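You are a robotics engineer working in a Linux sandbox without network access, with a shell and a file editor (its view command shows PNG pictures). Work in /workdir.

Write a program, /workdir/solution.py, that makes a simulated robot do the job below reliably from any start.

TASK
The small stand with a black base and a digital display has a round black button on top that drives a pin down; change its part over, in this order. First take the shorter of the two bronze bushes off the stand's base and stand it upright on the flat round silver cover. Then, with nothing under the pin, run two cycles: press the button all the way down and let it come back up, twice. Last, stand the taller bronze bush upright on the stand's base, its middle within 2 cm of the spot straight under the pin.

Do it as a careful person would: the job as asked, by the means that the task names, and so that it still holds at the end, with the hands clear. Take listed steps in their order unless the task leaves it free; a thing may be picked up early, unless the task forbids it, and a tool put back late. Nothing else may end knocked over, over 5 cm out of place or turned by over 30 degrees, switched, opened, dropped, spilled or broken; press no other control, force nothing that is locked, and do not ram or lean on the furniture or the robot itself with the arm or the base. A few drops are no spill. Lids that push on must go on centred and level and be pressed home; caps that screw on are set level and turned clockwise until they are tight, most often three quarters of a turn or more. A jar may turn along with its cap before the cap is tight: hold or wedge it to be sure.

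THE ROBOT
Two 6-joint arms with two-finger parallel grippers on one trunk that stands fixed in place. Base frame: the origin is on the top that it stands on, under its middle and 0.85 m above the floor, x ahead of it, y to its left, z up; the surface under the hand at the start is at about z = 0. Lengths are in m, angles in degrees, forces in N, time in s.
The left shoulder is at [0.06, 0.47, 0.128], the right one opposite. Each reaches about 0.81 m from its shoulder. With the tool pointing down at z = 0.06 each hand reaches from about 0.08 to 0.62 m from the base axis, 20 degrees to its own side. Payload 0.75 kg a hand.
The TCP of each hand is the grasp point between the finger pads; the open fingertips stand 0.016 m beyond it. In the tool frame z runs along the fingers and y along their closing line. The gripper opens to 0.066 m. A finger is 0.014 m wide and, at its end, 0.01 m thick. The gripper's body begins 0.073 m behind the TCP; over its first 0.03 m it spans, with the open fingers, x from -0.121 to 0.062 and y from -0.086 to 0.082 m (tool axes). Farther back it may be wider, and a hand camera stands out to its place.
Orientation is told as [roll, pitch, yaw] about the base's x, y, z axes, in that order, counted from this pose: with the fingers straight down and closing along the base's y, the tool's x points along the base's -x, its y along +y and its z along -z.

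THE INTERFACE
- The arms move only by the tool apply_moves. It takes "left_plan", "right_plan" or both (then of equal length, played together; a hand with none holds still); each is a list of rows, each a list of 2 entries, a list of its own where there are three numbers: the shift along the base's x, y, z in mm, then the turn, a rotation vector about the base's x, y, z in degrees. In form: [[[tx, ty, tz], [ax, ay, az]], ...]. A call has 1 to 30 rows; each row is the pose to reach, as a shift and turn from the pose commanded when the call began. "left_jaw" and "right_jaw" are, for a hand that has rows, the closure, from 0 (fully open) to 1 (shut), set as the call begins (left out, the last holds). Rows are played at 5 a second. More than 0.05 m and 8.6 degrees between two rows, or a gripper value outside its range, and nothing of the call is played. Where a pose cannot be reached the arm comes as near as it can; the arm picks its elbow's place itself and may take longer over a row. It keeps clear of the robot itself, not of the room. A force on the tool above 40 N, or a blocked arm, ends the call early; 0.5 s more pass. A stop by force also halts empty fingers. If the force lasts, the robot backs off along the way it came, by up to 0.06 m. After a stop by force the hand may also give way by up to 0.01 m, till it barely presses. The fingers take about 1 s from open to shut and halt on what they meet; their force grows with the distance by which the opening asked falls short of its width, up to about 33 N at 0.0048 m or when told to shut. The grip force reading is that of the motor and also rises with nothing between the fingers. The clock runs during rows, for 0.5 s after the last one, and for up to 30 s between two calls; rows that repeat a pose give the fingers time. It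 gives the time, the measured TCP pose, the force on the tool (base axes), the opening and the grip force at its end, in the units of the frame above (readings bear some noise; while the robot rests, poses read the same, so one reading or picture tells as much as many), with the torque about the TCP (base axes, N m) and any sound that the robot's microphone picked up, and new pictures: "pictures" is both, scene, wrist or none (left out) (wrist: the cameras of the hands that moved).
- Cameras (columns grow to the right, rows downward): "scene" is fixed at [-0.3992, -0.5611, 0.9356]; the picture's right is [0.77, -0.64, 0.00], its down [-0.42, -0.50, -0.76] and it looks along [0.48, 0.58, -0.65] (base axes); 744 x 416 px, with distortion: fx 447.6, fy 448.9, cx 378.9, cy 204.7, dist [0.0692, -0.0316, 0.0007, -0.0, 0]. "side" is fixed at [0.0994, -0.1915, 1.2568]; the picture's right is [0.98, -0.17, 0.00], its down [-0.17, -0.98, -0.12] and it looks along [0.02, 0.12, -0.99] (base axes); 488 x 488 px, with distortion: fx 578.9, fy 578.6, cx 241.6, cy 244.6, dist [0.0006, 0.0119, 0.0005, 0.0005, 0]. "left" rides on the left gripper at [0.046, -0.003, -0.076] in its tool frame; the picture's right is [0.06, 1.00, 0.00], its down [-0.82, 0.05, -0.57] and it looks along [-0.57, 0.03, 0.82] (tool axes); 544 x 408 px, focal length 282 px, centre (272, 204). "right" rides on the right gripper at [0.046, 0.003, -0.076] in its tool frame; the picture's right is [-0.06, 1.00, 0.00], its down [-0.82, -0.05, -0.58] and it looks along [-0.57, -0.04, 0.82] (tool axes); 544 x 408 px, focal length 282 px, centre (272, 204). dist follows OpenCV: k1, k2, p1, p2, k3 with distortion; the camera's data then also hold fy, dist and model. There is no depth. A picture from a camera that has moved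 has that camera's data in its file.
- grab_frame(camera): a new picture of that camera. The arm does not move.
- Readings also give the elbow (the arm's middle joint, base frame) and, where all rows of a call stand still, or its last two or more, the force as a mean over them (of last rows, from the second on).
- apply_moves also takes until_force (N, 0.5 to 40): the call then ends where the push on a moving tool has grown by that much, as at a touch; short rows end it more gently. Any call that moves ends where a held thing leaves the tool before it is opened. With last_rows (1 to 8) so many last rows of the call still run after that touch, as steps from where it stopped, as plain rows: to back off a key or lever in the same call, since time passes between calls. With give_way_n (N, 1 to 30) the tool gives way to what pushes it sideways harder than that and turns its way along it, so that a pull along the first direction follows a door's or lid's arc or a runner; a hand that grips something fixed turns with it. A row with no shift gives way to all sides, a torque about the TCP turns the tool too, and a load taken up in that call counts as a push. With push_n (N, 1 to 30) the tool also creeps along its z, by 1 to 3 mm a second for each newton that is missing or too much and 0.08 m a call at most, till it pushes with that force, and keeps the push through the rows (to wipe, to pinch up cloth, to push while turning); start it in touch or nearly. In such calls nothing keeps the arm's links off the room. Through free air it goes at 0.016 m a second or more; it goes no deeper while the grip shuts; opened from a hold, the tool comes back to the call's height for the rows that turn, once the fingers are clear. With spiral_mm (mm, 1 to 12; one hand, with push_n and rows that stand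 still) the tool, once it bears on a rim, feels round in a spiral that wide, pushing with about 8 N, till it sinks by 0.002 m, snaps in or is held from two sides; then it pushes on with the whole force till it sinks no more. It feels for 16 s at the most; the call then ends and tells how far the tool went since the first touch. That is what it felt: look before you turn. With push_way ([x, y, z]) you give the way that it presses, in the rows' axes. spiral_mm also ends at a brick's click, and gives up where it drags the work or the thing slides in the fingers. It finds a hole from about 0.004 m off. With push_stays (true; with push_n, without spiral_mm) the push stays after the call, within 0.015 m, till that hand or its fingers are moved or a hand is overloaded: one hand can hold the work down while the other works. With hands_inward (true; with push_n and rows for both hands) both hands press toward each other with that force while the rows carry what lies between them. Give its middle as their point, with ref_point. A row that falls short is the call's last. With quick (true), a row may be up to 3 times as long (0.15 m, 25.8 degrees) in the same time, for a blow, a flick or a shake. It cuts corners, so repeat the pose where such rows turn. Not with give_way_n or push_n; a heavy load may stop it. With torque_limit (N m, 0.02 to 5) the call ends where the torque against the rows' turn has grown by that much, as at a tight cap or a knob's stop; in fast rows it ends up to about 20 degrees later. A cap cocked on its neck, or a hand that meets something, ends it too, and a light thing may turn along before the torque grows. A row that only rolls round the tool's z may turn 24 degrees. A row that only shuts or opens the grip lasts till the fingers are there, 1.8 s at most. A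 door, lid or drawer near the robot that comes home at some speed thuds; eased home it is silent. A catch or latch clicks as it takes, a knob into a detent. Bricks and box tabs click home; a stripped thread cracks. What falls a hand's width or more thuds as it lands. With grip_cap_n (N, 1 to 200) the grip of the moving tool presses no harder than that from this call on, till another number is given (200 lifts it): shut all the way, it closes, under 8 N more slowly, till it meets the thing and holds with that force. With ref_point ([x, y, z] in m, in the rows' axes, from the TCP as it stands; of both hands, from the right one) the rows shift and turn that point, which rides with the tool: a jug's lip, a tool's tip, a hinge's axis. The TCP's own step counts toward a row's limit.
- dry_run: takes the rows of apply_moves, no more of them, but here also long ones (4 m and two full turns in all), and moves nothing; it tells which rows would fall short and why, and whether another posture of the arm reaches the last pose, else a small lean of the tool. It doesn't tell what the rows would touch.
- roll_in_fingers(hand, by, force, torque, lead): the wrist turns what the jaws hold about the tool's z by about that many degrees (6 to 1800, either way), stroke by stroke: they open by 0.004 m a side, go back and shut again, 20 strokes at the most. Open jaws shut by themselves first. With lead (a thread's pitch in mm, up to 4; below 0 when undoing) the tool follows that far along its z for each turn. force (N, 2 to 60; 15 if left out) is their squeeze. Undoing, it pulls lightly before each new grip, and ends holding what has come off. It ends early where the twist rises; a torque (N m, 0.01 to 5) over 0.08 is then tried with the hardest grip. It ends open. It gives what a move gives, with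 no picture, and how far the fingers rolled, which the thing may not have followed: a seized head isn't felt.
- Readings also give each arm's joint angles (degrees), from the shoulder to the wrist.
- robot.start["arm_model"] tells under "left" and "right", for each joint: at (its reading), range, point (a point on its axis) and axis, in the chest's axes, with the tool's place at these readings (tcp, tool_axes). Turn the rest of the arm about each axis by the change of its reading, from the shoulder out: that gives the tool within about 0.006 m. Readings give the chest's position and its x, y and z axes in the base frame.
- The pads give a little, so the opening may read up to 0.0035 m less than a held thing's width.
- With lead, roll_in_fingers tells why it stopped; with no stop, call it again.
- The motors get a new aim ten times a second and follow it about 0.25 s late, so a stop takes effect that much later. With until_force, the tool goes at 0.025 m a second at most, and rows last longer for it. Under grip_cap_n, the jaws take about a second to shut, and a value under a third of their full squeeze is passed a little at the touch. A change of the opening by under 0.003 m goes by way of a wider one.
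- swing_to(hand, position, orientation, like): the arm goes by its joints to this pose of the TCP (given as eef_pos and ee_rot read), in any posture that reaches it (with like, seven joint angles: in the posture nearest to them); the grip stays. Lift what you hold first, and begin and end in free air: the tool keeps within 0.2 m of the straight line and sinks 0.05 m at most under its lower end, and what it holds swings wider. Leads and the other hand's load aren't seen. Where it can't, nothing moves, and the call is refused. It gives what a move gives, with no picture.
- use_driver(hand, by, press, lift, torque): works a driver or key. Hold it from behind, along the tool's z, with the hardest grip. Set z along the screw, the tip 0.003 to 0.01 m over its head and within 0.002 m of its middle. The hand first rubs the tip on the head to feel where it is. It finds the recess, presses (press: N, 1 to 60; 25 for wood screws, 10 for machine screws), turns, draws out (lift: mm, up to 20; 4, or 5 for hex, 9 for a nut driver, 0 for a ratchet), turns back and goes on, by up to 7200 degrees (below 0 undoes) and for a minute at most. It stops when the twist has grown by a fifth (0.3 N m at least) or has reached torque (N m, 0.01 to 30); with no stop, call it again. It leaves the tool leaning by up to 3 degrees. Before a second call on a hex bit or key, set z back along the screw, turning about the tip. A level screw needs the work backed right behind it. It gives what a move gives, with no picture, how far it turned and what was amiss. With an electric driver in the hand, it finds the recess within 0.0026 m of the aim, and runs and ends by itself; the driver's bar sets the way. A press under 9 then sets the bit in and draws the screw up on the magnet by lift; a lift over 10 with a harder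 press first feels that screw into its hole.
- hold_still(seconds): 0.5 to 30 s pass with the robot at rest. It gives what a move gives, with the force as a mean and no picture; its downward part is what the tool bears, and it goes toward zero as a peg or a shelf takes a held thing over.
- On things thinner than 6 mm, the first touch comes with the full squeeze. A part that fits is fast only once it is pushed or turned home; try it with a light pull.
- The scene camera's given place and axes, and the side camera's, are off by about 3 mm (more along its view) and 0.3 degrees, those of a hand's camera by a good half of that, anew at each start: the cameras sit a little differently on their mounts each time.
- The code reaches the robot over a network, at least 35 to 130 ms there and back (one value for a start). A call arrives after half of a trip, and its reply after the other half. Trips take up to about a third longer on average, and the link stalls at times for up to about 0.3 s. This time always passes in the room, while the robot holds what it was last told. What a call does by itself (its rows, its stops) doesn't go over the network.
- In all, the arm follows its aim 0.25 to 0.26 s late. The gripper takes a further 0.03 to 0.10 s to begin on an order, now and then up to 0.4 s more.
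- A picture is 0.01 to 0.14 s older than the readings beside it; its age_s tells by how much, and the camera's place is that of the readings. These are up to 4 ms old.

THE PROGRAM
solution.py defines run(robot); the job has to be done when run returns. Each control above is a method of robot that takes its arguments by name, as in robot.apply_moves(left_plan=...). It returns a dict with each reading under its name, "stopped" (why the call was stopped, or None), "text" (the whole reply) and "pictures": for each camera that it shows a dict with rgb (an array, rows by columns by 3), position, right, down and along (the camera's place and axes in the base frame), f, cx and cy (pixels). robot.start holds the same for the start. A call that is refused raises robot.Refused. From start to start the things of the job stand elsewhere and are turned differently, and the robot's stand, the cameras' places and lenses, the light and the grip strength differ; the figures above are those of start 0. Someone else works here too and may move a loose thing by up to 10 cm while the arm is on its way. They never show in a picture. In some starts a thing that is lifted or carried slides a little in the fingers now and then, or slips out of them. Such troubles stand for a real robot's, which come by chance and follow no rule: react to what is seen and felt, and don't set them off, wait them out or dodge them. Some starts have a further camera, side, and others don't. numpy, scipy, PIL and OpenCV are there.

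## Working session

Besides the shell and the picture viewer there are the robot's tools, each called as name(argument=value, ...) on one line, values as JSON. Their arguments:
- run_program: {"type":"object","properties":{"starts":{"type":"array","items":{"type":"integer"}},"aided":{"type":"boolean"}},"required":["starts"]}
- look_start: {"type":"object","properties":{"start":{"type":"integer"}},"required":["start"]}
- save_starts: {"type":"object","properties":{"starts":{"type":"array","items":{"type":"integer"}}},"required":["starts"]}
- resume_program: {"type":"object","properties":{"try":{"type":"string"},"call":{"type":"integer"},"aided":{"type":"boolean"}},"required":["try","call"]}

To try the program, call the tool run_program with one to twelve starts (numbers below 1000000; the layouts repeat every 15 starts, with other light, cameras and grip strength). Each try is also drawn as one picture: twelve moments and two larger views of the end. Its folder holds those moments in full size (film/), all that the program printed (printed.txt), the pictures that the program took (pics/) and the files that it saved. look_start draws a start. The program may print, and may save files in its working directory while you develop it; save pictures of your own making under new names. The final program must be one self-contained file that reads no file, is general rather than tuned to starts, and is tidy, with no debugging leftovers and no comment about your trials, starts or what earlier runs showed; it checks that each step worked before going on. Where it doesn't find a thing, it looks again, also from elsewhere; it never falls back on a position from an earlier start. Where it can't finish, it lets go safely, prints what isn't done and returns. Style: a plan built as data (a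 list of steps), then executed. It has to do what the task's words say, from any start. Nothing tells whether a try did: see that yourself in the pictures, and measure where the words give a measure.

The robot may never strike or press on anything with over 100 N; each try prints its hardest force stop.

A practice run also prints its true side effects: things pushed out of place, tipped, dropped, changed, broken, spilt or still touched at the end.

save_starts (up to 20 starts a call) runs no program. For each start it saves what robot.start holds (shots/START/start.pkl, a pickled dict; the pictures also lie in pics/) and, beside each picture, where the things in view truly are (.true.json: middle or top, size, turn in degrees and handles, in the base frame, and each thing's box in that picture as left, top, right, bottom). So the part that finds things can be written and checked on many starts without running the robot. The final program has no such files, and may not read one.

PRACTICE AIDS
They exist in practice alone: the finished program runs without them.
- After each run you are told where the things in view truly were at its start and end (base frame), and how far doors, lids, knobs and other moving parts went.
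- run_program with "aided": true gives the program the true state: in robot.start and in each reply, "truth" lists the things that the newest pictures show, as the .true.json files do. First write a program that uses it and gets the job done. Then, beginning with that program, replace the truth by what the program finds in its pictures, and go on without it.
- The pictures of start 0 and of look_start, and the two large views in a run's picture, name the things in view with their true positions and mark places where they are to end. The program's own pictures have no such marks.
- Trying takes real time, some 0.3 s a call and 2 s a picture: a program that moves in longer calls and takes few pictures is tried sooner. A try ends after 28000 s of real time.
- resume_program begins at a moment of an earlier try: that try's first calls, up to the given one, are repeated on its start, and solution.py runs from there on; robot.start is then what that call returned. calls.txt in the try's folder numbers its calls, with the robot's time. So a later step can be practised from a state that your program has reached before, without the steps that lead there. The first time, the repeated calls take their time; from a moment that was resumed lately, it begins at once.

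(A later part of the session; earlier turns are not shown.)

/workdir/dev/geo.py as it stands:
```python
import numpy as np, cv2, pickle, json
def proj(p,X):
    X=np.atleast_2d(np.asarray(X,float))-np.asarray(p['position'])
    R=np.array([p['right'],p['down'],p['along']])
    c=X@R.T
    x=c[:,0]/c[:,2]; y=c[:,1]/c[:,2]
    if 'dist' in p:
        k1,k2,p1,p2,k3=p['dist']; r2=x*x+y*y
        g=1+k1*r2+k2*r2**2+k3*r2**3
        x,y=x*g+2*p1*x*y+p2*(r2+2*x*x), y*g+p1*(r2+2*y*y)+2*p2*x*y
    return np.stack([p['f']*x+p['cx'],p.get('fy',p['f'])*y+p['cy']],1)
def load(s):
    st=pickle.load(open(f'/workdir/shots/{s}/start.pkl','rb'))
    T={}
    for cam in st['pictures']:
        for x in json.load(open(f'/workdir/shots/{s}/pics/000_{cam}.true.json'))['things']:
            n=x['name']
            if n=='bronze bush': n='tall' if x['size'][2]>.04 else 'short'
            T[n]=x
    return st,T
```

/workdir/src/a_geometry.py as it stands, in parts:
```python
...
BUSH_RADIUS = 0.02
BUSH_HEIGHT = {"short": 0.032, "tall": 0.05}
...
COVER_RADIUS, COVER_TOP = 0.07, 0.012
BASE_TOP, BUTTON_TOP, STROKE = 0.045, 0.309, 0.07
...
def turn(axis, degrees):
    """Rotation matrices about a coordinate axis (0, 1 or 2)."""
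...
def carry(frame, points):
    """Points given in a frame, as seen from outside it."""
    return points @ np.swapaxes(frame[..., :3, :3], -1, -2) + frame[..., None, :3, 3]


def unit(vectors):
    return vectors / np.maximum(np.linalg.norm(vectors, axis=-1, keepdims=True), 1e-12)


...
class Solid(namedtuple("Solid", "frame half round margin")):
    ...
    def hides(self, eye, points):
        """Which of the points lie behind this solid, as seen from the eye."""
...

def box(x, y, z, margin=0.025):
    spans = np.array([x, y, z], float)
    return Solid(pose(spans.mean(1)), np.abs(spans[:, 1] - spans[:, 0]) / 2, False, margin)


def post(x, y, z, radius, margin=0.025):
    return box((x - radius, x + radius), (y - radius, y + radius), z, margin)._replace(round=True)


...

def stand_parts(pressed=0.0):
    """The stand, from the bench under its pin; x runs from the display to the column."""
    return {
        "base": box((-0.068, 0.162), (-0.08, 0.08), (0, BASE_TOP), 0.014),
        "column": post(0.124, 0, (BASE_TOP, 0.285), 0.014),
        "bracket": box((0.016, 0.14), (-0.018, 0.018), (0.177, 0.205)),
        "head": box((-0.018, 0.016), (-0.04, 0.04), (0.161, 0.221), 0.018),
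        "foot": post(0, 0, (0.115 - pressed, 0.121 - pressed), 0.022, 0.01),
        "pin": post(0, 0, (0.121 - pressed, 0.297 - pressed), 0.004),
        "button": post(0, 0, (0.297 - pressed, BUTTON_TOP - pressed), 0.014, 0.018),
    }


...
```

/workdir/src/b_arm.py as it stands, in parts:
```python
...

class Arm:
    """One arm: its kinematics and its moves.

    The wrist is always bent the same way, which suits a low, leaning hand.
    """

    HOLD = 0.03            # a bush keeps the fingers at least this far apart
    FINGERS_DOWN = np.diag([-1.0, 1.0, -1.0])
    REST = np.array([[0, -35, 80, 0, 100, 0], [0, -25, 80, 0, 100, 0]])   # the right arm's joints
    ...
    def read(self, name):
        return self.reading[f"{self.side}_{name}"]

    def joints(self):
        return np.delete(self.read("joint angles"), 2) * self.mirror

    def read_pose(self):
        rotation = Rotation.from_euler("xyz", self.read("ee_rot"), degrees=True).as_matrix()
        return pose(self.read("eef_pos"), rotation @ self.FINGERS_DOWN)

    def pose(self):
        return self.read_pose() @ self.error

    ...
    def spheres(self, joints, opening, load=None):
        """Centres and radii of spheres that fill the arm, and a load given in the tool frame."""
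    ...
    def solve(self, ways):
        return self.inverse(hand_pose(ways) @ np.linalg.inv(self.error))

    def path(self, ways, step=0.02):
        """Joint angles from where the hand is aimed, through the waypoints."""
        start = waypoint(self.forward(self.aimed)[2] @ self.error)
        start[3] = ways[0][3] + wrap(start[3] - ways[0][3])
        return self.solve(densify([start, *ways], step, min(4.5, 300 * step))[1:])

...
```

View /tmp/m.png

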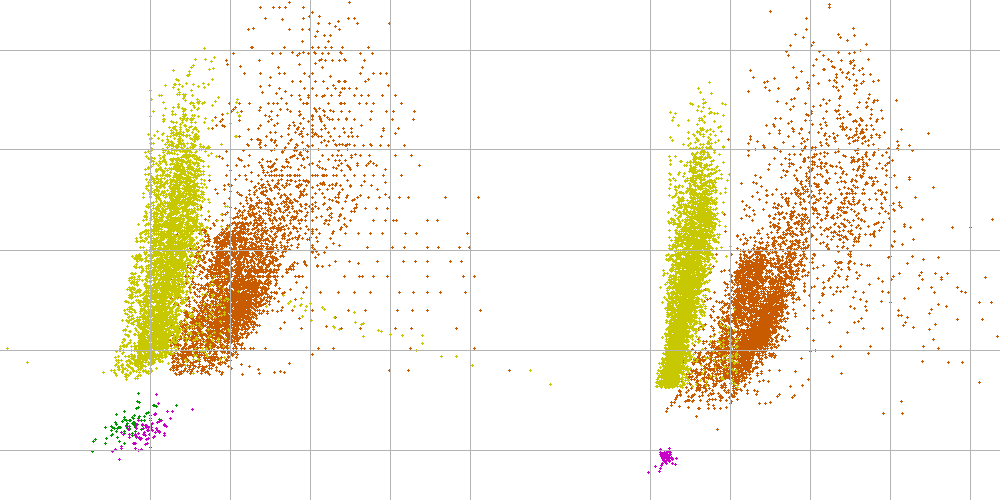

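```bash
cd /workdir; cat > src/c_vision.py <<'E'


# -------------------------------------------------------------------- vision

def ramp(values, low, high):
    return np.clip((values - low) / (high - low), 0, 1)


def tones(rgb):
    """Maps of how light, dark, bronze and silver each pixel is; a clear edge is a step of 1."""
    rgb = cv2.GaussianBlur(rgb.astype(np.float32), (0, 0), 0.7)
    light = rgb.mean(2)
    tint = -np.diff(np.log(rgb + 8), axis=2)                  # red over green, green over blue
    pale = (light >= np.percentile(light[light < 245], 75)) & (light < 245)
    red, yellow = np.moveaxis(tint - np.median(tint[pale], 0), 2, 0)
    hue = red / np.maximum(yellow, 0.05)
    bronze = ramp(yellow, 0.15, 0.6) * ramp(hue, 0.16, 0.27) * ramp(hue, 1.3, 0.9)
    silver = np.clip(cv2.GaussianBlur(red - yellow, (0, 0), 1), -0.05, 0.12) * ramp(light, 50, 100)
    return np.float32([light / 50, -light / 50, bronze / 0.5, silver / 0.045])


class View:
    """A picture, its camera, and the pixels that the robot's own arms leave free."""

    def __init__(self, picture, arms, own=None):
        self.frame = pose(picture["position"], np.transpose([picture[k] for k in ("right", "down", "along")]))
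        self.focal = np.array([picture["f"], picture.get("fy", picture["f"])])
        self.centre = np.array([picture["cx"], picture["cy"]])
        self.distortion = picture.get("dist", np.zeros(5))
        self.tones = tones(picture["rgb"])
        self.free = np.ones(self.tones.shape[1:], np.uint8)
        self.arm = own
        if own:
            self.mount = np.linalg.inv(own.read_pose()) @ self.frame
            self.frame = own.pose() @ self.mount
            for finger in finger_corners(own.read("opening")):
                hull = cv2.convexHull(self.pixels(carry(own.pose(), finger)).astype(np.int32))
                cv2.fillConvexPoly(self.free, hull, 0)
        for arm in arms:
            if arm is not own:
                self.blot_out(*arm.spheres(arm.joints(), arm.read("opening")))

    @property
    def eye(self):
        return self.frame[:3, 3]

    def blot_out(self, centres, radii):
        depths = (centres - self.eye) @ self.frame[:3, 2]
        for pixel, radius, depth in zip(self.pixels(centres), radii, depths):
            if depth > 0.1 and np.abs(pixel).max() < 2000:
                cv2.circle(self.free, tuple(map(int, pixel)), int(self.focal[0] * (radius + 0.008) / depth), 0, -1)

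    def pixels(self, points, frame=None):
        frame = self.frame if frame is None else frame
        local = (points - frame[:3, 3]) @ frame[:3, :3]
        flat = np.clip(local[..., :2] / np.maximum(local[..., 2:], 1e-3), -9, 9)
        k1, k2, _, _, k3 = self.distortion
        square = np.minimum((flat ** 2).sum(-1, keepdims=True), 1.3)
        return flat * (1 + square * (k1 + square * (k2 + square * k3))) * self.focal + self.centre

    def spot(self, pixel, height):
        """Where the ray through a pixel comes to this height."""
        flat = cv2.undistortPoints(np.reshape((pixel - self.centre) / self.focal, (1, 1, 2)),
                                   np.eye(3), np.array(self.distortion, float))
        ray = self.frame[:3, :3] @ np.r_[flat.ravel(), 1]
        return self.eye + ray * (height - self.eye[2]) / min(ray[2], -0.01)

    def shows(self, pixels):
        height, width = self.free.shape
        x, y = np.moveaxis(np.round(pixels).astype(int), -1, 0)
        inside = (x > 1) & (x < width - 2) & (y > 1) & (y < height - 2)
        return inside & (self.free[y * inside, x * inside] > 0)

    def contrast(self, pixels, outward, tone, gap):
        """By how much the tone is stronger just inside an outline than just outside."""
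        height, width = self.free.shape
        shape = pixels.shape[:-1]
        samples = []
        for side in (-gap, gap):
            x, y = np.moveaxis(pixels + side * outward, -1, 0)
            place = np.float32([np.clip(x, 0, width - 1), np.clip(y, 0, height - 1) + tone * height])
            place = place.reshape(2, -1, shape[-1])
            samples.append(cv2.remap(self.tones.reshape(-1, width), *place, cv2.INTER_LINEAR).reshape(shape))
        return samples[0] - samples[1]

    def outline(self, parts, frame, blockers):
        """The visible outline of a thing: points in its frame, outward pixel directions, tones, weights."""
        solids = [part.solid.moved(frame) for part in parts]
        found = []
        for part, solid in zip(parts, solids):
            if part.weight:
                spacing = 5 * np.linalg.norm(solid.frame[:3, 3] - self.eye) / self.focal[0]
                points, along, out = solid.silhouette(self.eye, spacing)
                seen = np.ones(len(points), bool)
                for other in solids + blockers:
                    if other is not solid:
                        seen &= ~other.hides(self.eye, points)
                found.append(np.c_[points, along, out, np.tile([part.tone, part.weight], (len(points), 1))][seen])
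        points, along, out, tone, weight = np.split(np.vstack(found), [3, 6, 9, 10], axis=1)
        pixels = self.pixels(points)
        across = unit(self.pixels(points + 1e-4 * along) - pixels)[:, ::-1] * [1, -1]
        across *= np.sign((across * (self.pixels(points + 1e-4 * out) - pixels)).sum(1, keepdims=True))
        return carry(np.linalg.inv(frame), points), across, tone[:, 0], weight[:, 0]

    def bronze_blobs(self):
        """Centres and areas of the bronze patches."""
        _, _, stats, centres = cv2.connectedComponentsWithStats((self.tones[BRONZE] > 1) * self.free)
        return [(centre, area) for centre, area in zip(centres[1:], stats[1:, cv2.CC_STAT_AREA]) if area > 15]


def match(views, parts, frame, blockers, shifts=np.zeros((1, 3)), gap=2.0):
    """How well a thing's outline shows in the views at each shift (up to 1), and how much of it is in sight."""
    total, seen = np.zeros(len(shifts)), np.zeros(len(shifts))
    for view in views:
        points, outward, tone, weight = view.outline(parts, frame, blockers)
        if len(points):
            pixels = view.pixels(carry(frame, points) + shifts[:, None])
            weight = weight * view.shows(pixels)
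            total += (weight * np.clip(view.contrast(pixels, outward, tone, gap), -1, 1)).sum(1)
            seen += weight.sum(1)
    return total / (seen + 3), seen


def nudge(step):
    """The pose of a small shift and turn."""
    return pose(step[:3], Rotation.from_rotvec(step[3:], degrees=True).as_matrix())


def refine(views, parts, frame, blockers, doubt, hand_doubt=np.zeros(6), shift=np.zeros(3)):
    """Fit a thing's pose, and that of the hand whose camera looks, to the edges in the views.

    The doubts tell how far each may shift and turn; the first edges are sought at the shift.
    Returns the thing's pose and the hand's correction, and moves the hand's view by it.
    """
    scale = np.r_[doubt, hand_doubt]
    cameras = [view.frame for view in views]

    def poses(state):
        step = state * scale
        thing = pose(frame[:3, 3] + step[:3], nudge(step[:6])[:3, :3] @ frame[:3, :3])
        return thing, [camera @ np.linalg.inv(view.mount) @ nudge(step[6:]) @ view.mount if view.arm else camera
                       for view, camera in zip(views, cameras)]

    state = np.zeros(12)
    for number, reach in enumerate((8, 12, 10, 8, 5, 4, 3, 3)):
        thing, frames = poses(state)
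        variants = [poses(state + 0.01 * axis) for axis in np.eye(12)]
        slopes, gaps, weights = [np.zeros((0, 12))], [[]], [[]]
        for index, view in enumerate(views):
            view.frame = frames[index]
            points, outward, tone, weight = view.outline(parts, thing, blockers)
            if not len(points):
                continue
            pixels = view.pixels(carry(thing, points))
            start = view.pixels(carry(thing, points) + shift * (number == 0))
            offsets = np.arange(-reach, reach + 0.1, 0.5)[:, None] * (1 if view.arm else 0.5)
            strength = view.contrast(start + offsets[..., None] * outward, outward, tone, 1.2)
            strength = np.sqrt(np.maximum(strength, 0)) * (1 - 0.4 * (offsets / offsets.max()) ** 2)
            moved = [view.pixels(carry(other, points), eyes[index]) - pixels for other, eyes in variants]
            slopes.append((moved * outward).sum(-1).T / 0.01)
            gaps.append(offsets[strength.argmax(0), 0] + ((start - pixels) * outward).sum(1))
            weights.append(weight * view.shows(start) * ramp(strength.max(0), 0.3, 0.9) * 0.15)
        slopes, gaps, weights = (np.concatenate(values) for values in (slopes, gaps, weights))
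        trust = weights
        for _ in range(6):
            step = np.linalg.solve(slopes.T * trust @ slopes + np.eye(12), slopes.T * trust @ gaps - state)
            trust = weights / (1 + ((gaps - slopes @ step) / (0.25 * reach)) ** 2)
        state = state + step
    thing, frames = poses(state)
    for view, camera in zip(views, frames):
        view.frame = camera
    return thing, nudge((state * scale)[6:])


def lattice(*spans, step):
    """Points a step apart within the spans."""
    axes = [np.arange(low, high + step / 2, step) for low, high in spans]
    return np.stack(np.meshgrid(*axes), -1).reshape(-1, len(spans))
E
python3 - <<'E'
s=open('/workdir/src/a_geometry.py').read()
s=s.replace('''

def box(x, y, z, margin=0.025):''','''
    def silhouette(self, eye, spacing):
        """Points of the outline that the eye sees, with directions along it and out of it."""
        eye, axes, half = (eye - self.frame[:3, 3]) @ self.frame[:3, :3], np.eye(3), self.half
        lines, found = [], [np.zeros((0, 9))]
        if self.round:
            facing = np.degrees(np.arctan2(eye[1], eye[0]))
            spread = np.degrees(np.arccos(half[0] / max(np.hypot(*eye[:2]), half[0])))
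            lines = [(half * out, 2, out) for out in turn(2, [facing - spread, facing + spread])[..., 0]]
            rim = turn(2, np.arange(0, 360, np.degrees(spacing / half[0])))
            for end in (-1, 1):
                arc = rim[(rim[..., 0] @ eye > half[0]) != (end * eye[2] > half[2])]
                out = arc[..., 0] + end * axes[2]
                found.append(np.c_[half * out, arc[..., 1], out])
        else:
            for axis, a, b in itertools.product(range(3), (-1, 1), (-1, 1)):
                i, j = (axis + 1) % 3, (axis + 2) % 3
                if (a * eye[i] > half[i]) != (b * eye[j] > half[j]):
                    lines.append((half * (a * axes[i] + b * axes[j]), axis, a * axes[i] + b * axes[j]))
        for middle, axis, out in lines:
            count = int(2 * half[axis] / spacing)
            steps = spacing * (np.arange(count) - (count - 1) / 2)[:, None]
            found.append(np.c_[middle + steps * axes[axis], np.tile(np.r_[axes[axis], out], (count, 1))])
        points, along, out = (part @ self.frame[:3, :3].T for part in np.split(np.vstack(found), 3, axis=1))
        return points + self.frame[:3, 3], along, out


def box(x, y, z, margin=0.025):''')
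i=s.index('def stand_parts'); j=s.index('BENCH =')
s=s[:i]+'''# A thing is a list of parts. Its outline is sought where a part has a weight, by the part's tone.
Part = namedtuple("Part", "name solid tone weight", defaults=(0, 0))
LIGHT, DARK, BRONZE, SILVER = range(4)
SHAPES = {
    # The stand counts from the bench under its pin; x runs from the display to the column.
    "stand": [Part("base", box((-0.068, 0.162), (-0.08, 0.08), (0, BASE_TOP), 0.014), DARK, 1),
              Part("column", post(0.124, 0, (BASE_TOP, 0.285), 0.014)),
              Part("bracket", box((0.016, 0.14), (-0.018, 0.018), (0.177, 0.205))),
              Part("head", box((-0.018, 0.016), (-0.04, 0.04), (0.161, 0.221), 0.018), DARK, 0.5),
              Part("display", box((-0.0187, -0.018), (-0.0333, 0.0333), (0.178, 0.204), 0.018), LIGHT, 3),
              Part("foot", post(0, 0, (0.115, 0.121), 0.022, 0.01), LIGHT, 0.5),
              Part("pin", post(0, 0, (0.121, 0.297), 0.004)),
              Part("button", post(0, 0, (0.297, BUTTON_TOP), 0.014, 0.018), DARK, 1)],
    "cover": [Part("cover", post(0, 0, (0, COVER_TOP), COVER_RADIUS, 0.014), SILVER, 1)],
    # A bush counts from its middle.
    **{name: [Part(name, post(0, 0, (-height / 2, height / 2), BUSH_RADIUS, 0.02), BRONZE, 1)]
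       for name, height in BUSH_HEIGHT.items()},
}
'''+s[j:]
open('/workdir/src/a_geometry.py','w').write(s)
s=open('/workdir/src/b_arm.py').read()
s=s.replace('''class Arm:''','''def finger_corners(opening):
    """For each finger, points in the tool frame whose hull holds what the hand's camera sees of it."""
    corners = np.array([(0.006, -0.001, 0.018), (-0.005, -0.001, 0.018), (-0.03, -0.001, -0.06),
                        (0.016, 0.03, -0.02), (0.022, 0.08, -0.04), (-0.03, 0.1, -0.06)]) + [0, opening / 2, 0]
    return corners, corners * [1, -1, 1]


class Arm:''')
open('/workdir/src/b_arm.py','w').write(s)
E
cat > dev/vis.py <<'E'
import sys,pickle,types,time,glob,os; sys.path.insert(0,'dev')
exec(''.join(open(f'src/{f}.py').read() for f in('a_geometry','b_arm','c_vision','d_planner')))
from geo import load
np.set_printoptions(suppress=True,linewidth=200,precision=3)
_st=load(0)[0]
def arms_for(read,st=None):
    rb=types.SimpleNamespace(start=st or _st); A=[Arm(rb,x) for x in('right','left')]
    for a in A: a.reading=read
    return A
def draw(im,view,name,frame,blockers=[],col=(0,0,255),k=1):
    pts,out,tone,w=view.outline(SHAPES[name],frame,blockers)
    if len(pts):
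        px=view.pixels(carry(frame,pts))
        for p,s in zip(px,view.shows(px)):
            if s: cv2.circle(im,(int((p[0]+.5)*k*16-8),int((p[1]+.5)*k*16-8)),16,col,-1,cv2.LINE_AA,4)
def canvas(pic,view,k=1):
    im=pic['rgb'][...,::-1].copy(); c,_=cv2.findContours(1-view.free,cv2.RETR_LIST,cv2.CHAIN_APPROX_NONE); cv2.drawContours(im,c,-1,(255,255,0),1)
    return cv2.resize(im,None,fx=k,fy=k,interpolation=cv2.INTER_LINEAR)
def sheet(ims,cols,out='/tmp/m.png',sc=1):
    h=max(i.shape[0] for i in ims); w=max(i.shape[1] for i in ims)
    ims=[cv2.copyMakeBorder(i,0,h-i.shape[0],0,w-i.shape[1],0) for i in ims]
    while len(ims)%cols: ims.append(ims[0]*0)
    im=np.vstack([np.hstack(ims[i:i+cols]) for i in range(0,len(ims),cols)])
    cv2.imwrite(out,cv2.resize(im,None,fx=sc,fy=sc,interpolation=cv2.INTER_AREA))
def step_of(E): return np.r_[E[:3,3]*1000,Rotation.from_matrix(E[:3,:3]).as_rotvec(degrees=True)]
E
cat > dev/t_wrist.py <<'E'
exec(open('dev/vis.py').read())
ims=[]
for run in sys.argv[1:]:
  for e in pickle.load(open(f'runs/{run}/log.pkl','rb')):
    if e['cam'] not in('left','right'): continue
    tag=e['tag']
    if not (tag.startswith(('short_pick','tall_put','press_look','press_over','press_done','tall_done','short_out'))): continue
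    A=arms_for(e['read']); a=A[e['cam']=='left']; t=time.time(); v=View(e['pic'],A,a); w=e['w']
    bl=[SHAPES[n][0].solid.moved(w[n]) for n in('short','tall')]
    sh=lattice((-.015,.015),(-.03,.03),(-.03,.03),step=.003); sc,seen=match([v],SHAPES['stand'],w['stand'],bl,sh,3)
    b=sh[sc.argmax()]
    f,E=refine([v],SHAPES['stand'],w['stand'],bl,np.zeros(6),np.array([.008]*3+[3]*3),b)
    s2=match([v],SHAPES['stand'],f,bl)
    H=a.read_pose(); T=H@E; print(run,'%-16s'%tag,e['cam'][0],b*1000,sc.max().round(2),s2[0].round(2),s2[1].round(),'tool',step_of(E).round(1),'base',((T-H)[:3,3]*1000).round(1),round(time.time()-t,1))
    im=canvas(e['pic'],v); draw(im,v,'stand',f,bl); ims.append(im[::-1,::-1].copy())
sheet(ims[:12],4,sc=.75)
E
python3 dev/t_wrist.py 010_start7 010_start4 010_start5 010_start2 009_start1
```

```text
010_start7 short_pick_far   r [-0. 24. -6.] 0.57 [0.57] [344.] tool [ -3.2 -19.5  -4.5   1.9  -0.5   1.8] base [ -1.9 -19.6   5.2] 1.3
010_start7 short_pick_near  r [12. 12. -3.] 0.44 [0.53] [375.] tool [ 3.2 -5.3 -9.8  4.3 -1.3  2.4] base [-10.1  -5.3   1.7] 1.1
010_start7 short_out        r [ 9. 21. -6.] 0.4 [0.61] [270.] tool [ -3.9 -19.3  -7.1   3.1  -1.4   1.4] base [ -4.6 -19.4   6.6] 1.1
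010_start7 press_look       r [ 6. 18.  3.] 0.71 [0.8] [244.] tool [ 6.5 -9.9 -7.   3.4  0.8 -0.5] base [ -7.6 -11.4  -0.5] 0.7
010_start7 press_over       r [ 9. 12.  6.] 0.62 [0.7] [51.] tool [10.4 -9.8 -8.3  1.1  1.6 -1. ] base [-11.2 -11.9  -2.6] 0.8
010_start7 press_done       r [ 9. 21.  3.] 0.7 [0.79] [235.] tool [  6.5 -10.   -8.    3.4   0.9  -0.7] base [ -8.4 -11.6  -0.1] 0.8
010_start7 tall_put_far     l [ 15. -21.  -3.] 0.7 [0.72] [216.] tool [ 3.6 19.3 -7.4 -2.2 -1.8 -0.2] base [-8.1 19.2  1.8] 0.7
010_start7 tall_put_near    l [  6.  -9. -12.] 0.4 [0.7] [298.] tool [  3.   12.1 -12.7  -3.1  -2.3   2.3] base [-12.7  12.1   3.1] 1.0
010_start7 tall_put_over    l [-15. -21.  -3.] 0.39 [0.68] [168.] tool [-3.2 14.2  1.  -2.8 -2.1  1.6] base [ 2.4 14.2  2.3] 1.4
010_start4 short_pick_far   r [-6. -3. -9.] 0.69 [0.77] [355.] tool [-2.1  1.1 -2.9 -0.4 -2.1  0.2] base [-1.   1.1  3.4] 1.0
010_start4 short_pick_near  r [ 9. -3. -3.] 0.5 [0.5] [312.] tool [ -0.6   4.  -10.9  -0.5   1.4   0.8] base [-9.5  4.   5.5] 1.0
010_start4 short_out        r [ 9. -3. -3.] 0.61 [0.52] [345.] tool [-2.9  4.3 -4.2 -0.4 -1.9  0.9] base [-2.4  4.3  4.5] 0.9
010_start4 press_look       r [ 3. -0. -6.] 0.76 [0.77] [242.] tool [ 0.5  2.1 -4.2  1.  -1.6  1. ] base [-3.8  1.4  2.3] 0.7
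010_start4 press_over       r [ 9. 27. 24.] 0.47 [0.45] [25.] tool [ 24.  -21.8  12.6   1.1   0.7  -0.7] base [ -1.9 -22.4 -26.5] 0.7
010_start4 press_done       r [ 3. -0. -6.] 0.76 [0.75] [226.] tool [ 0.5  2.  -4.8  0.9 -1.6  1. ] base [-4.3  1.2  2.7] 0.8
010_start4 tall_put_far     r [ 6. -3. -6.] 0.76 [0.86] [269.] tool [-2.6  1.3 -1.5 -0.2 -2.7  0.3] base [0.4 1.3 3. ] 0.7
010_start4 tall_put_near    r [ 9. -3. -3.] 0.55 [0.8] [317.] tool [-3.3  4.4 -3.3 -0.3 -2.   1. ] base [-1.5  4.4  4.4] 0.9
010_start4 tall_put_over    r [-12.   9.  24.] 0.44 [0.24] [118.] tool [21.9 -0.4 10.8  0.8 -0.   0.1] base [ -0.3  -0.4 -24.5] 1.8
010_start4 tall_done        r [-0. -0. -6.] 0.69 [0.78] [344.] tool [-1.7  1.  -2.6 -0.2 -2.3  0.3] base [-1.1  0.9  2.9] 0.7
010_start5 short_pick_far   r [-6. -6.  9.] 0.64 [0.73] [378.] tool [-2.4 -0.6  9.7 -1.6  2.3 -1.9] base [ 9.2 -0.6 -4. ] 1.0
010_start5 short_pick_near  r [-12.   3.  -6.] 0.35 [0.33] [294.] tool [-12.8  -3.3   6.1  -0.3   2.2  -0.4] base [11.3 -3.3  8.6] 0.8
010_start5 short_out        r [12. -9. 18.] 0.4 [0.22] [240.] tool [20.8  9.6  4.4  0.  -3.7  1.6] base [ -5.5   9.7 -20.4] 0.8
010_start5 press_look       r [-6. -9.  3.] 0.74 [0.84] [260.] tool [-6.7  1.8  7.8 -2.6  1.5 -1.3] base [9.8 3.5 0. ] 0.5
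010_start5 press_over       r [-6. -3. -6.] 0.56 [0.76] [52.] tool [-9.2  1.9  5.5 -0.3 -0.9  0.3] base [9.7 3.7 3.5] 0.7
010_start5 press_done       r [-6. -9.  3.] 0.73 [0.79] [251.] tool [-6.4  1.9  8.  -2.5  1.4 -1.1] base [ 9.7  3.7 -0.2] 0.6
010_start2 short_pick_far   r [-0. -9. 15.] 0.44 [0.46] [378.] tool [-0.1 16.8  9.4  1.5  3.3  3.7] base [ 7.6 16.8 -5.6] 0.7
010_start2 short_pick_near  r [ -6. -27.  27.] 0.46 [0.44] [132.] tool [13.1 23.9 19.6 -3.7  2.3 -2.6] base [ 11.3  24.  -20.6] 1.0
009_start1 short_pick_far   r [ 3. -0.  6.] 0.7 [0.8] [360.] tool [ 4.1 -0.1  0.3 -1.2  1.2  0.1] base [-2.3 -0.  -3.5] 0.9
009_start1 short_pick_near  r [12.  9. 18.] 0.52 [0.46] [231.] tool [10.  -0.4 -0.3  0.1  1.4  1.5] base [-4.9 -0.5 -8.7] 1.1
009_start1 short_out        r [-6.  3.  3.] 0.5 [0.43] [222.] tool [ 4.9 -0.8  0.7 -0.   2.1  1.2] base [-1.6 -0.8 -4.7] 0.8
```

View /tmp/m.png

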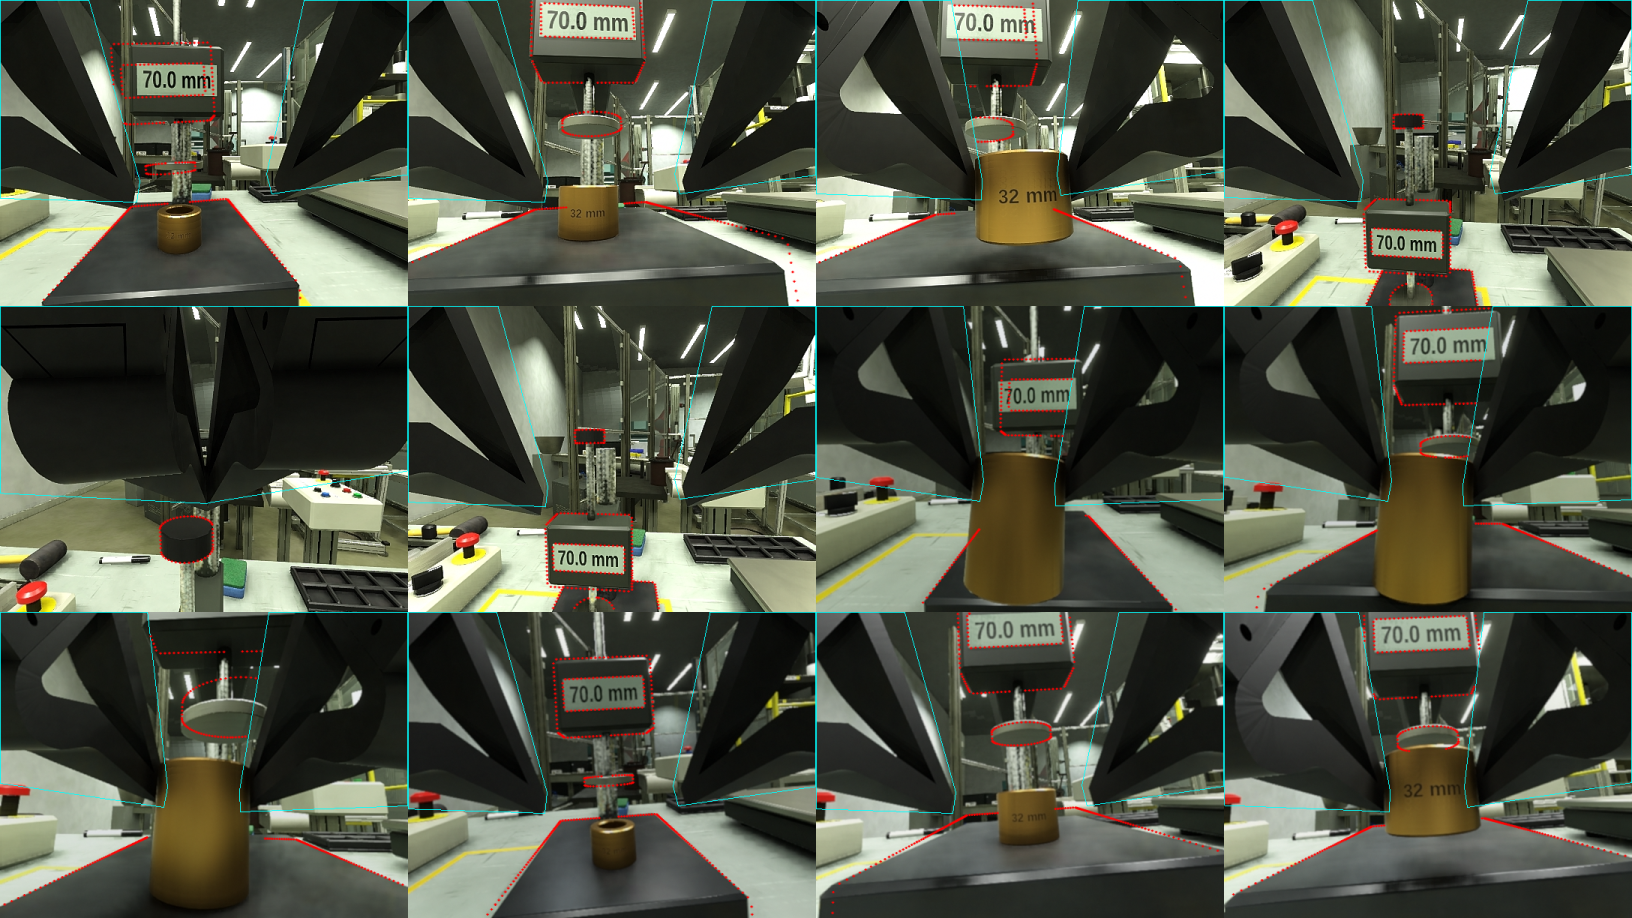

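```bash
cd /workdir; python3 - <<'E'
s=open('src/c_vision.py').read()
i=s.index('def match(')
s=s[:i]+'''def nudge(steps):
    """The poses of small shifts and turns."""
    return pose(steps[..., :3], Rotation.from_rotvec(steps[..., 3:], degrees=True).as_matrix())


# score: how clearly the outline shows, up to 1; seen: how much of it is in sight
Fit = namedtuple("Fit", "score seen frame correction")


def fit(views, parts, frame, blockers, doubt, hand_doubt=np.zeros(6), count=1500, gaps=(8, 6, 4, 3, 2, 1.5, 1.2)):
    """Fit a thing's pose, and that of the hand whose camera looks, to the edges in the views.

    The doubts tell how far each may be shifted and turned. Random poses are scored and the
    best ones bred again, against edges that are judged more sharply each time.
    """
    scale, random = np.r_[doubt, hand_doubt], np.random.default_rng(0)

    def poses(states):
        things, hands = nudge(states[:, :6] * scale[:6]), nudge(states[:, 6:] * scale[6:])
        things = pose(frame[:3, 3] + things[:, :3, 3], things[:, :3, :3] @ frame[:3, :3])
        return things, hands, [view.camera(hands) for view in views]

    def judge(states, gap):
        things, _, cameras = poses(states)
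        total, seen, places = np.zeros(len(states)), np.zeros(len(states)), [np.zeros((len(states), 0))]
        for view, camera in zip(views, cameras):
            points, outward, tone, weight = view.outline(parts, things[0], blockers, camera[0], max(5, 1.5 * gap))
            if len(points):
                pixels = view.project(carry(np.float32(np.linalg.inv(camera) @ things), np.float32(points)))
                weight = weight * view.shows(pixels)
                total += (weight * np.tanh(view.contrast(pixels, outward, tone, gap))).sum(1)
                seen += weight.sum(1)
                places.append((pixels * outward).sum(2)[:, weight[0] > 0])
        return total, seen, np.hstack(places)

    states = np.vstack([np.zeros(12), random.normal(size=(4 * count, 12)) * (scale > 0)])
    for gap in gaps:
        total, seen, _ = judge(states, gap)
        merit = total / (np.median(seen) + 3) - 0.004 * (states ** 2).sum(1)
        best = states[np.argsort(-merit)[:int(count * gap / 80)]]
        places = judge(best[0] + np.vstack([np.zeros(12), 0.05 * np.eye(12)]), gap)[2]
        slopes = (places[1:] - places[0]) / 0.05
        spread = np.linalg.inv(slopes @ slopes.T / (places.shape[1] + 1) / (0.35 * gap) ** 2 + 60 / gap * np.eye(12))
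        noise = random.multivariate_normal(np.zeros(12), spread, count) * (scale > 0)
        states = np.vstack([best, best[np.arange(count) % len(best)] + noise])
    state = best.mean(0, keepdims=True)
    (total,), (seen,), _ = judge(state, 2.0)
    (thing,), (hand,), _ = poses(state)
    return Fit(total / (seen + 3), seen, thing, hand)


def lattice(*spans, step):
    """Points a step apart within the spans."""
    axes = [np.arange(low, high + step / 2, step) for low, high in spans]
    return np.stack(np.meshgrid(*axes), -1).reshape(-1, len(spans))
'''
i=s.index('    def pixels(self'); j=s.index('    def spot(self')
s=s[:i]+'''    def camera(self, corrections):
        """The camera's frames when these corrections are made to the hand that it rides on."""
        if not self.arm:
            return self.frame[None]
        return self.frame @ np.linalg.inv(self.mount) @ corrections @ self.mount

    def project(self, local):
        """The pixels of points that are given in the camera's frame."""
        depth = np.maximum(local[..., 2], 1e-3)
        x, y = local[..., 0] / depth, local[..., 1] / depth
        k1, k2, _, _, k3 = self.distortion
        square = np.minimum(x * x + y * y, 1.3)
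        swell = 1 + square * (k1 + square * (k2 + square * k3))
        return np.stack([x * swell * self.focal[0] + self.centre[0], y * swell * self.focal[1] + self.centre[1]], -1)

    def pixels(self, points, camera=None):
        return self.project(carry(np.linalg.inv(self.frame if camera is None else camera), points))

'''+s[j:]
s=s.replace('''        self.focal = np.array([picture["f"], picture.get("fy", picture["f"])])
        self.centre = np.array([picture["cx"], picture["cy"]])
        self.distortion = picture.get("dist", np.zeros(5))
''','''        self.focal = np.float32([picture["f"], picture.get("fy", picture["f"])])
        self.centre = np.float32([picture["cx"], picture["cy"]])
        self.distortion = np.float32(picture.get("dist", np.zeros(5)))
''')
i=s.index('    def outline(self'); j=s.index('    def bronze_blobs')
s=s[:i]+'''    def outline(self, parts, frame, blockers, camera, spacing):
        """The visible outline of a thing: points in its frame, outward pixel directions, tones, weights."""
        eye, solids = camera[:3, 3], [part.solid.moved(frame) for part in parts]
        found = []
        for part, solid in zip(parts, solids):
            if part.weight:
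                distance = np.linalg.norm(solid.frame[:3, 3] - eye)
                points, along, out = solid.silhouette(eye, min(spacing * distance / self.focal[0], 0.012))
                seen = np.ones(len(points), bool)
                for other in solids + blockers:
                    if other is not solid:
                        seen &= ~other.hides(eye, points)
                found.append(np.c_[points, along, out, np.tile([part.tone, part.weight], (len(points), 1))][seen])
        points, along, out, tone, weight = np.split(np.vstack(found), [3, 6, 9, 10], axis=1)
        pixels, ahead, beside = (self.pixels(points + 1e-4 * way, camera) for way in (0, along, out))
        across = unit(ahead - pixels)[:, ::-1] * [1, -1]
        across *= np.sign((across * (beside - pixels)).sum(1, keepdims=True))
        return carry(np.linalg.inv(frame), points), *map(np.float32, (across, tone[:, 0], weight[:, 0]))

'''+s[j:]
s=s.replace("np.moveaxis(np.round(pixels).astype(int), -1, 0)","np.moveaxis(np.int32(np.clip(pixels, 0, 9999)), -1, 0)")
s=s.replace("return np.float32([light / 50, -light / 50, bronze / 0.5, silver / 0.045])","return np.float32([light / 40, -light / 40, bronze / 0.45, silver / 0.04])")
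s=s.replace("(self.tones[BRONZE] > 1)","(self.tones[BRONZE] > 1.1)")
open('src/c_vision.py','w').write(s)
s=open('dev/vis.py').read()
s=s.replace("def draw(im,view,name,frame,blockers=[],col=(0,0,255),k=1):\n    pts,out,tone,w=view.outline(SHAPES[name],frame,blockers)","def draw(im,view,name,frame,blockers=[],col=(0,0,255),k=1,E=np.eye(4)):\n    cam=view.camera(E[None])[0]; pts,out,tone,w=view.outline(SHAPES[name],frame,blockers,cam,5)").replace("px=view.pixels(carry(frame,pts))","px=view.pixels(carry(frame,pts),cam)")
open('dev/vis.py','w').write(s)
E
cat > dev/t_wrist.py <<'E'
exec(open('dev/vis.py').read())
ims=[]
for run in sys.argv[1:]:
  for e in pickle.load(open(f'runs/{run}/log.pkl','rb')):
    if e['cam'] not in('left','right'): continue
    tag=e['tag']
    if not (tag.startswith(('short_pick','tall_put_far','tall_put_near','press_look','tall_done','short_out'))): continue
    A=arms_for(e['read']); a=A[e['cam']=='left']; t=time.time(); v=View(e['pic'],A,a); w=e['w']
    bl=[SHAPES[n][0].solid.moved(w[n]) for n in('short','tall')]
    F=fit([v],SHAPES['stand'],w['stand'],bl,np.zeros(6),np.array([.008]*3+[2.5]*3)); E=F.correction
    H=a.read_pose(); T=H@E; print(run,'%-16s'%tag,e['cam'][0],round(F.score,2),round(F.seen),'tool',step_of(E).round(1),'base',((T-H)[:3,3]*1000).round(1),round(time.time()-t,1))
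    im=canvas(e['pic'],v); draw(im,v,'stand',F.frame,bl,E=E); ims.append(im[::-1,::-1].copy())
sheet(ims[:12],4,sc=.75)
E
python3 dev/t_wrist.py 010_start7 010_start2 010_start4 010_start5 009_start1
```

```text
010_start7 short_pick_far   r 0.78 346 tool [ -0.3 -10.4  -6.7   3.9  -0.9  -0. ] base [ -5.3 -10.4   4.2] 0.9
010_start7 short_pick_near  r 0.62 380 tool [ -4.3 -12.1  -5.2   3.   -2.2  -0.9] base [ -2.6 -12.1   6.2] 1.0
010_start7 short_out        r 0.57 306 tool [ -4.7 -10.   -5.6   2.5  -2.2  -2. ] base [ -2.9 -10.    6.7] 0.8
010_start7 press_look       r 0.79 244 tool [  6.  -10.1  -7.3   3.3   1.1  -1. ] base [ -7.5 -11.6   0. ] 0.6
010_start7 tall_put_far     l 0.83 230 tool [ 3.3 13.6 -9.5 -3.1 -1.1  2.2] base [-9.5 13.5  3.2] 0.6
010_start7 tall_put_near    l 0.68 288 tool [  3.7  11.1 -11.6  -3.8  -3.1   1.8] base [-12.   11.1   1.9] 0.8
010_start2 short_pick_far   r 0.78 372 tool [ 2.5  0.9  7.7 -2.3  3.2  6.2] base [ 4.7  0.9 -6.6] 0.8
010_start2 short_pick_near  r 0.36 270 tool [ -5.2 -15.2   8.4  -2.6   0.1   1.5] base [  9.9 -15.1   0.7] 0.9
010_start4 short_pick_far   r 0.75 354 tool [-1.2  1.  -3.1 -0.4 -2.2  0.2] base [-1.8  1.   2.8] 0.8
010_start4 short_pick_near  r 0.55 364 tool [-2.7  4.4 -0.7  0.4 -3.6  1. ] base [0.6 4.5 2.8] 0.9
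010_start4 short_out        r 0.68 340 tool [-3.1  4.1 -1.4 -0.3 -3.2  0.8] base [0.2 4.1 3.4] 1.0
010_start4 press_look       r 0.75 242 tool [-0.   2.2 -4.   1.  -1.4  0.8] base [-3.3  1.7  2.6] 0.8
010_start4 tall_put_far     r 0.84 272 tool [-3.6  1.9 -2.1 -0.1 -2.   0.7] base [0.5 2.  4.1] 0.8
010_start4 tall_put_near    r 0.79 315 tool [-3.2  4.7 -2.5  0.1 -2.5  1.2] base [-0.7  4.7  4. ] 1.0
010_start4 tall_done        r 0.76 344 tool [-1.9  1.4 -2.8 -0.1 -2.1  0.5] base [-1.1  1.4  3.2] 0.9
010_start5 short_pick_far   r 0.75 378 tool [-2.3  3.   9.9 -1.   2.2 -0.1] base [ 9.3  2.9 -4.1] 0.9
010_start5 short_pick_near  r 0.32 286 tool [-2.6  9.8  1.  -0.4  2.5  0.7] base [2.  9.8 1.9] 1.1
010_start5 short_out        r 0.48 220 tool [ 6.6  5.2 -2.6 -1.2  2.5 -3. ] base [-5.3  5.2 -4.6] 1.0
010_start5 press_look       r 0.83 260 tool [-6.6  2.1  7.8 -2.6  1.5 -1.3] base [9.7 3.8 0. ] 0.9
009_start1 short_pick_far   r 0.83 359 tool [ 3.5  3.6  0.9 -0.6  1.2  1.7] base [-1.4  3.6 -3.3] 1.0
009_start1 short_pick_near  r 0.36 303 tool [ 5.3 -8.1 -4.5 -0.1 -1.8  0.6] base [-6.4 -8.2 -2.6] 0.9
009_start1 short_out        r 0.35 326 tool [ 8.2 -9.4  2.4 -0.6 -6.1 -1.3] base [-1.5 -9.4 -8.4] 1.0
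```

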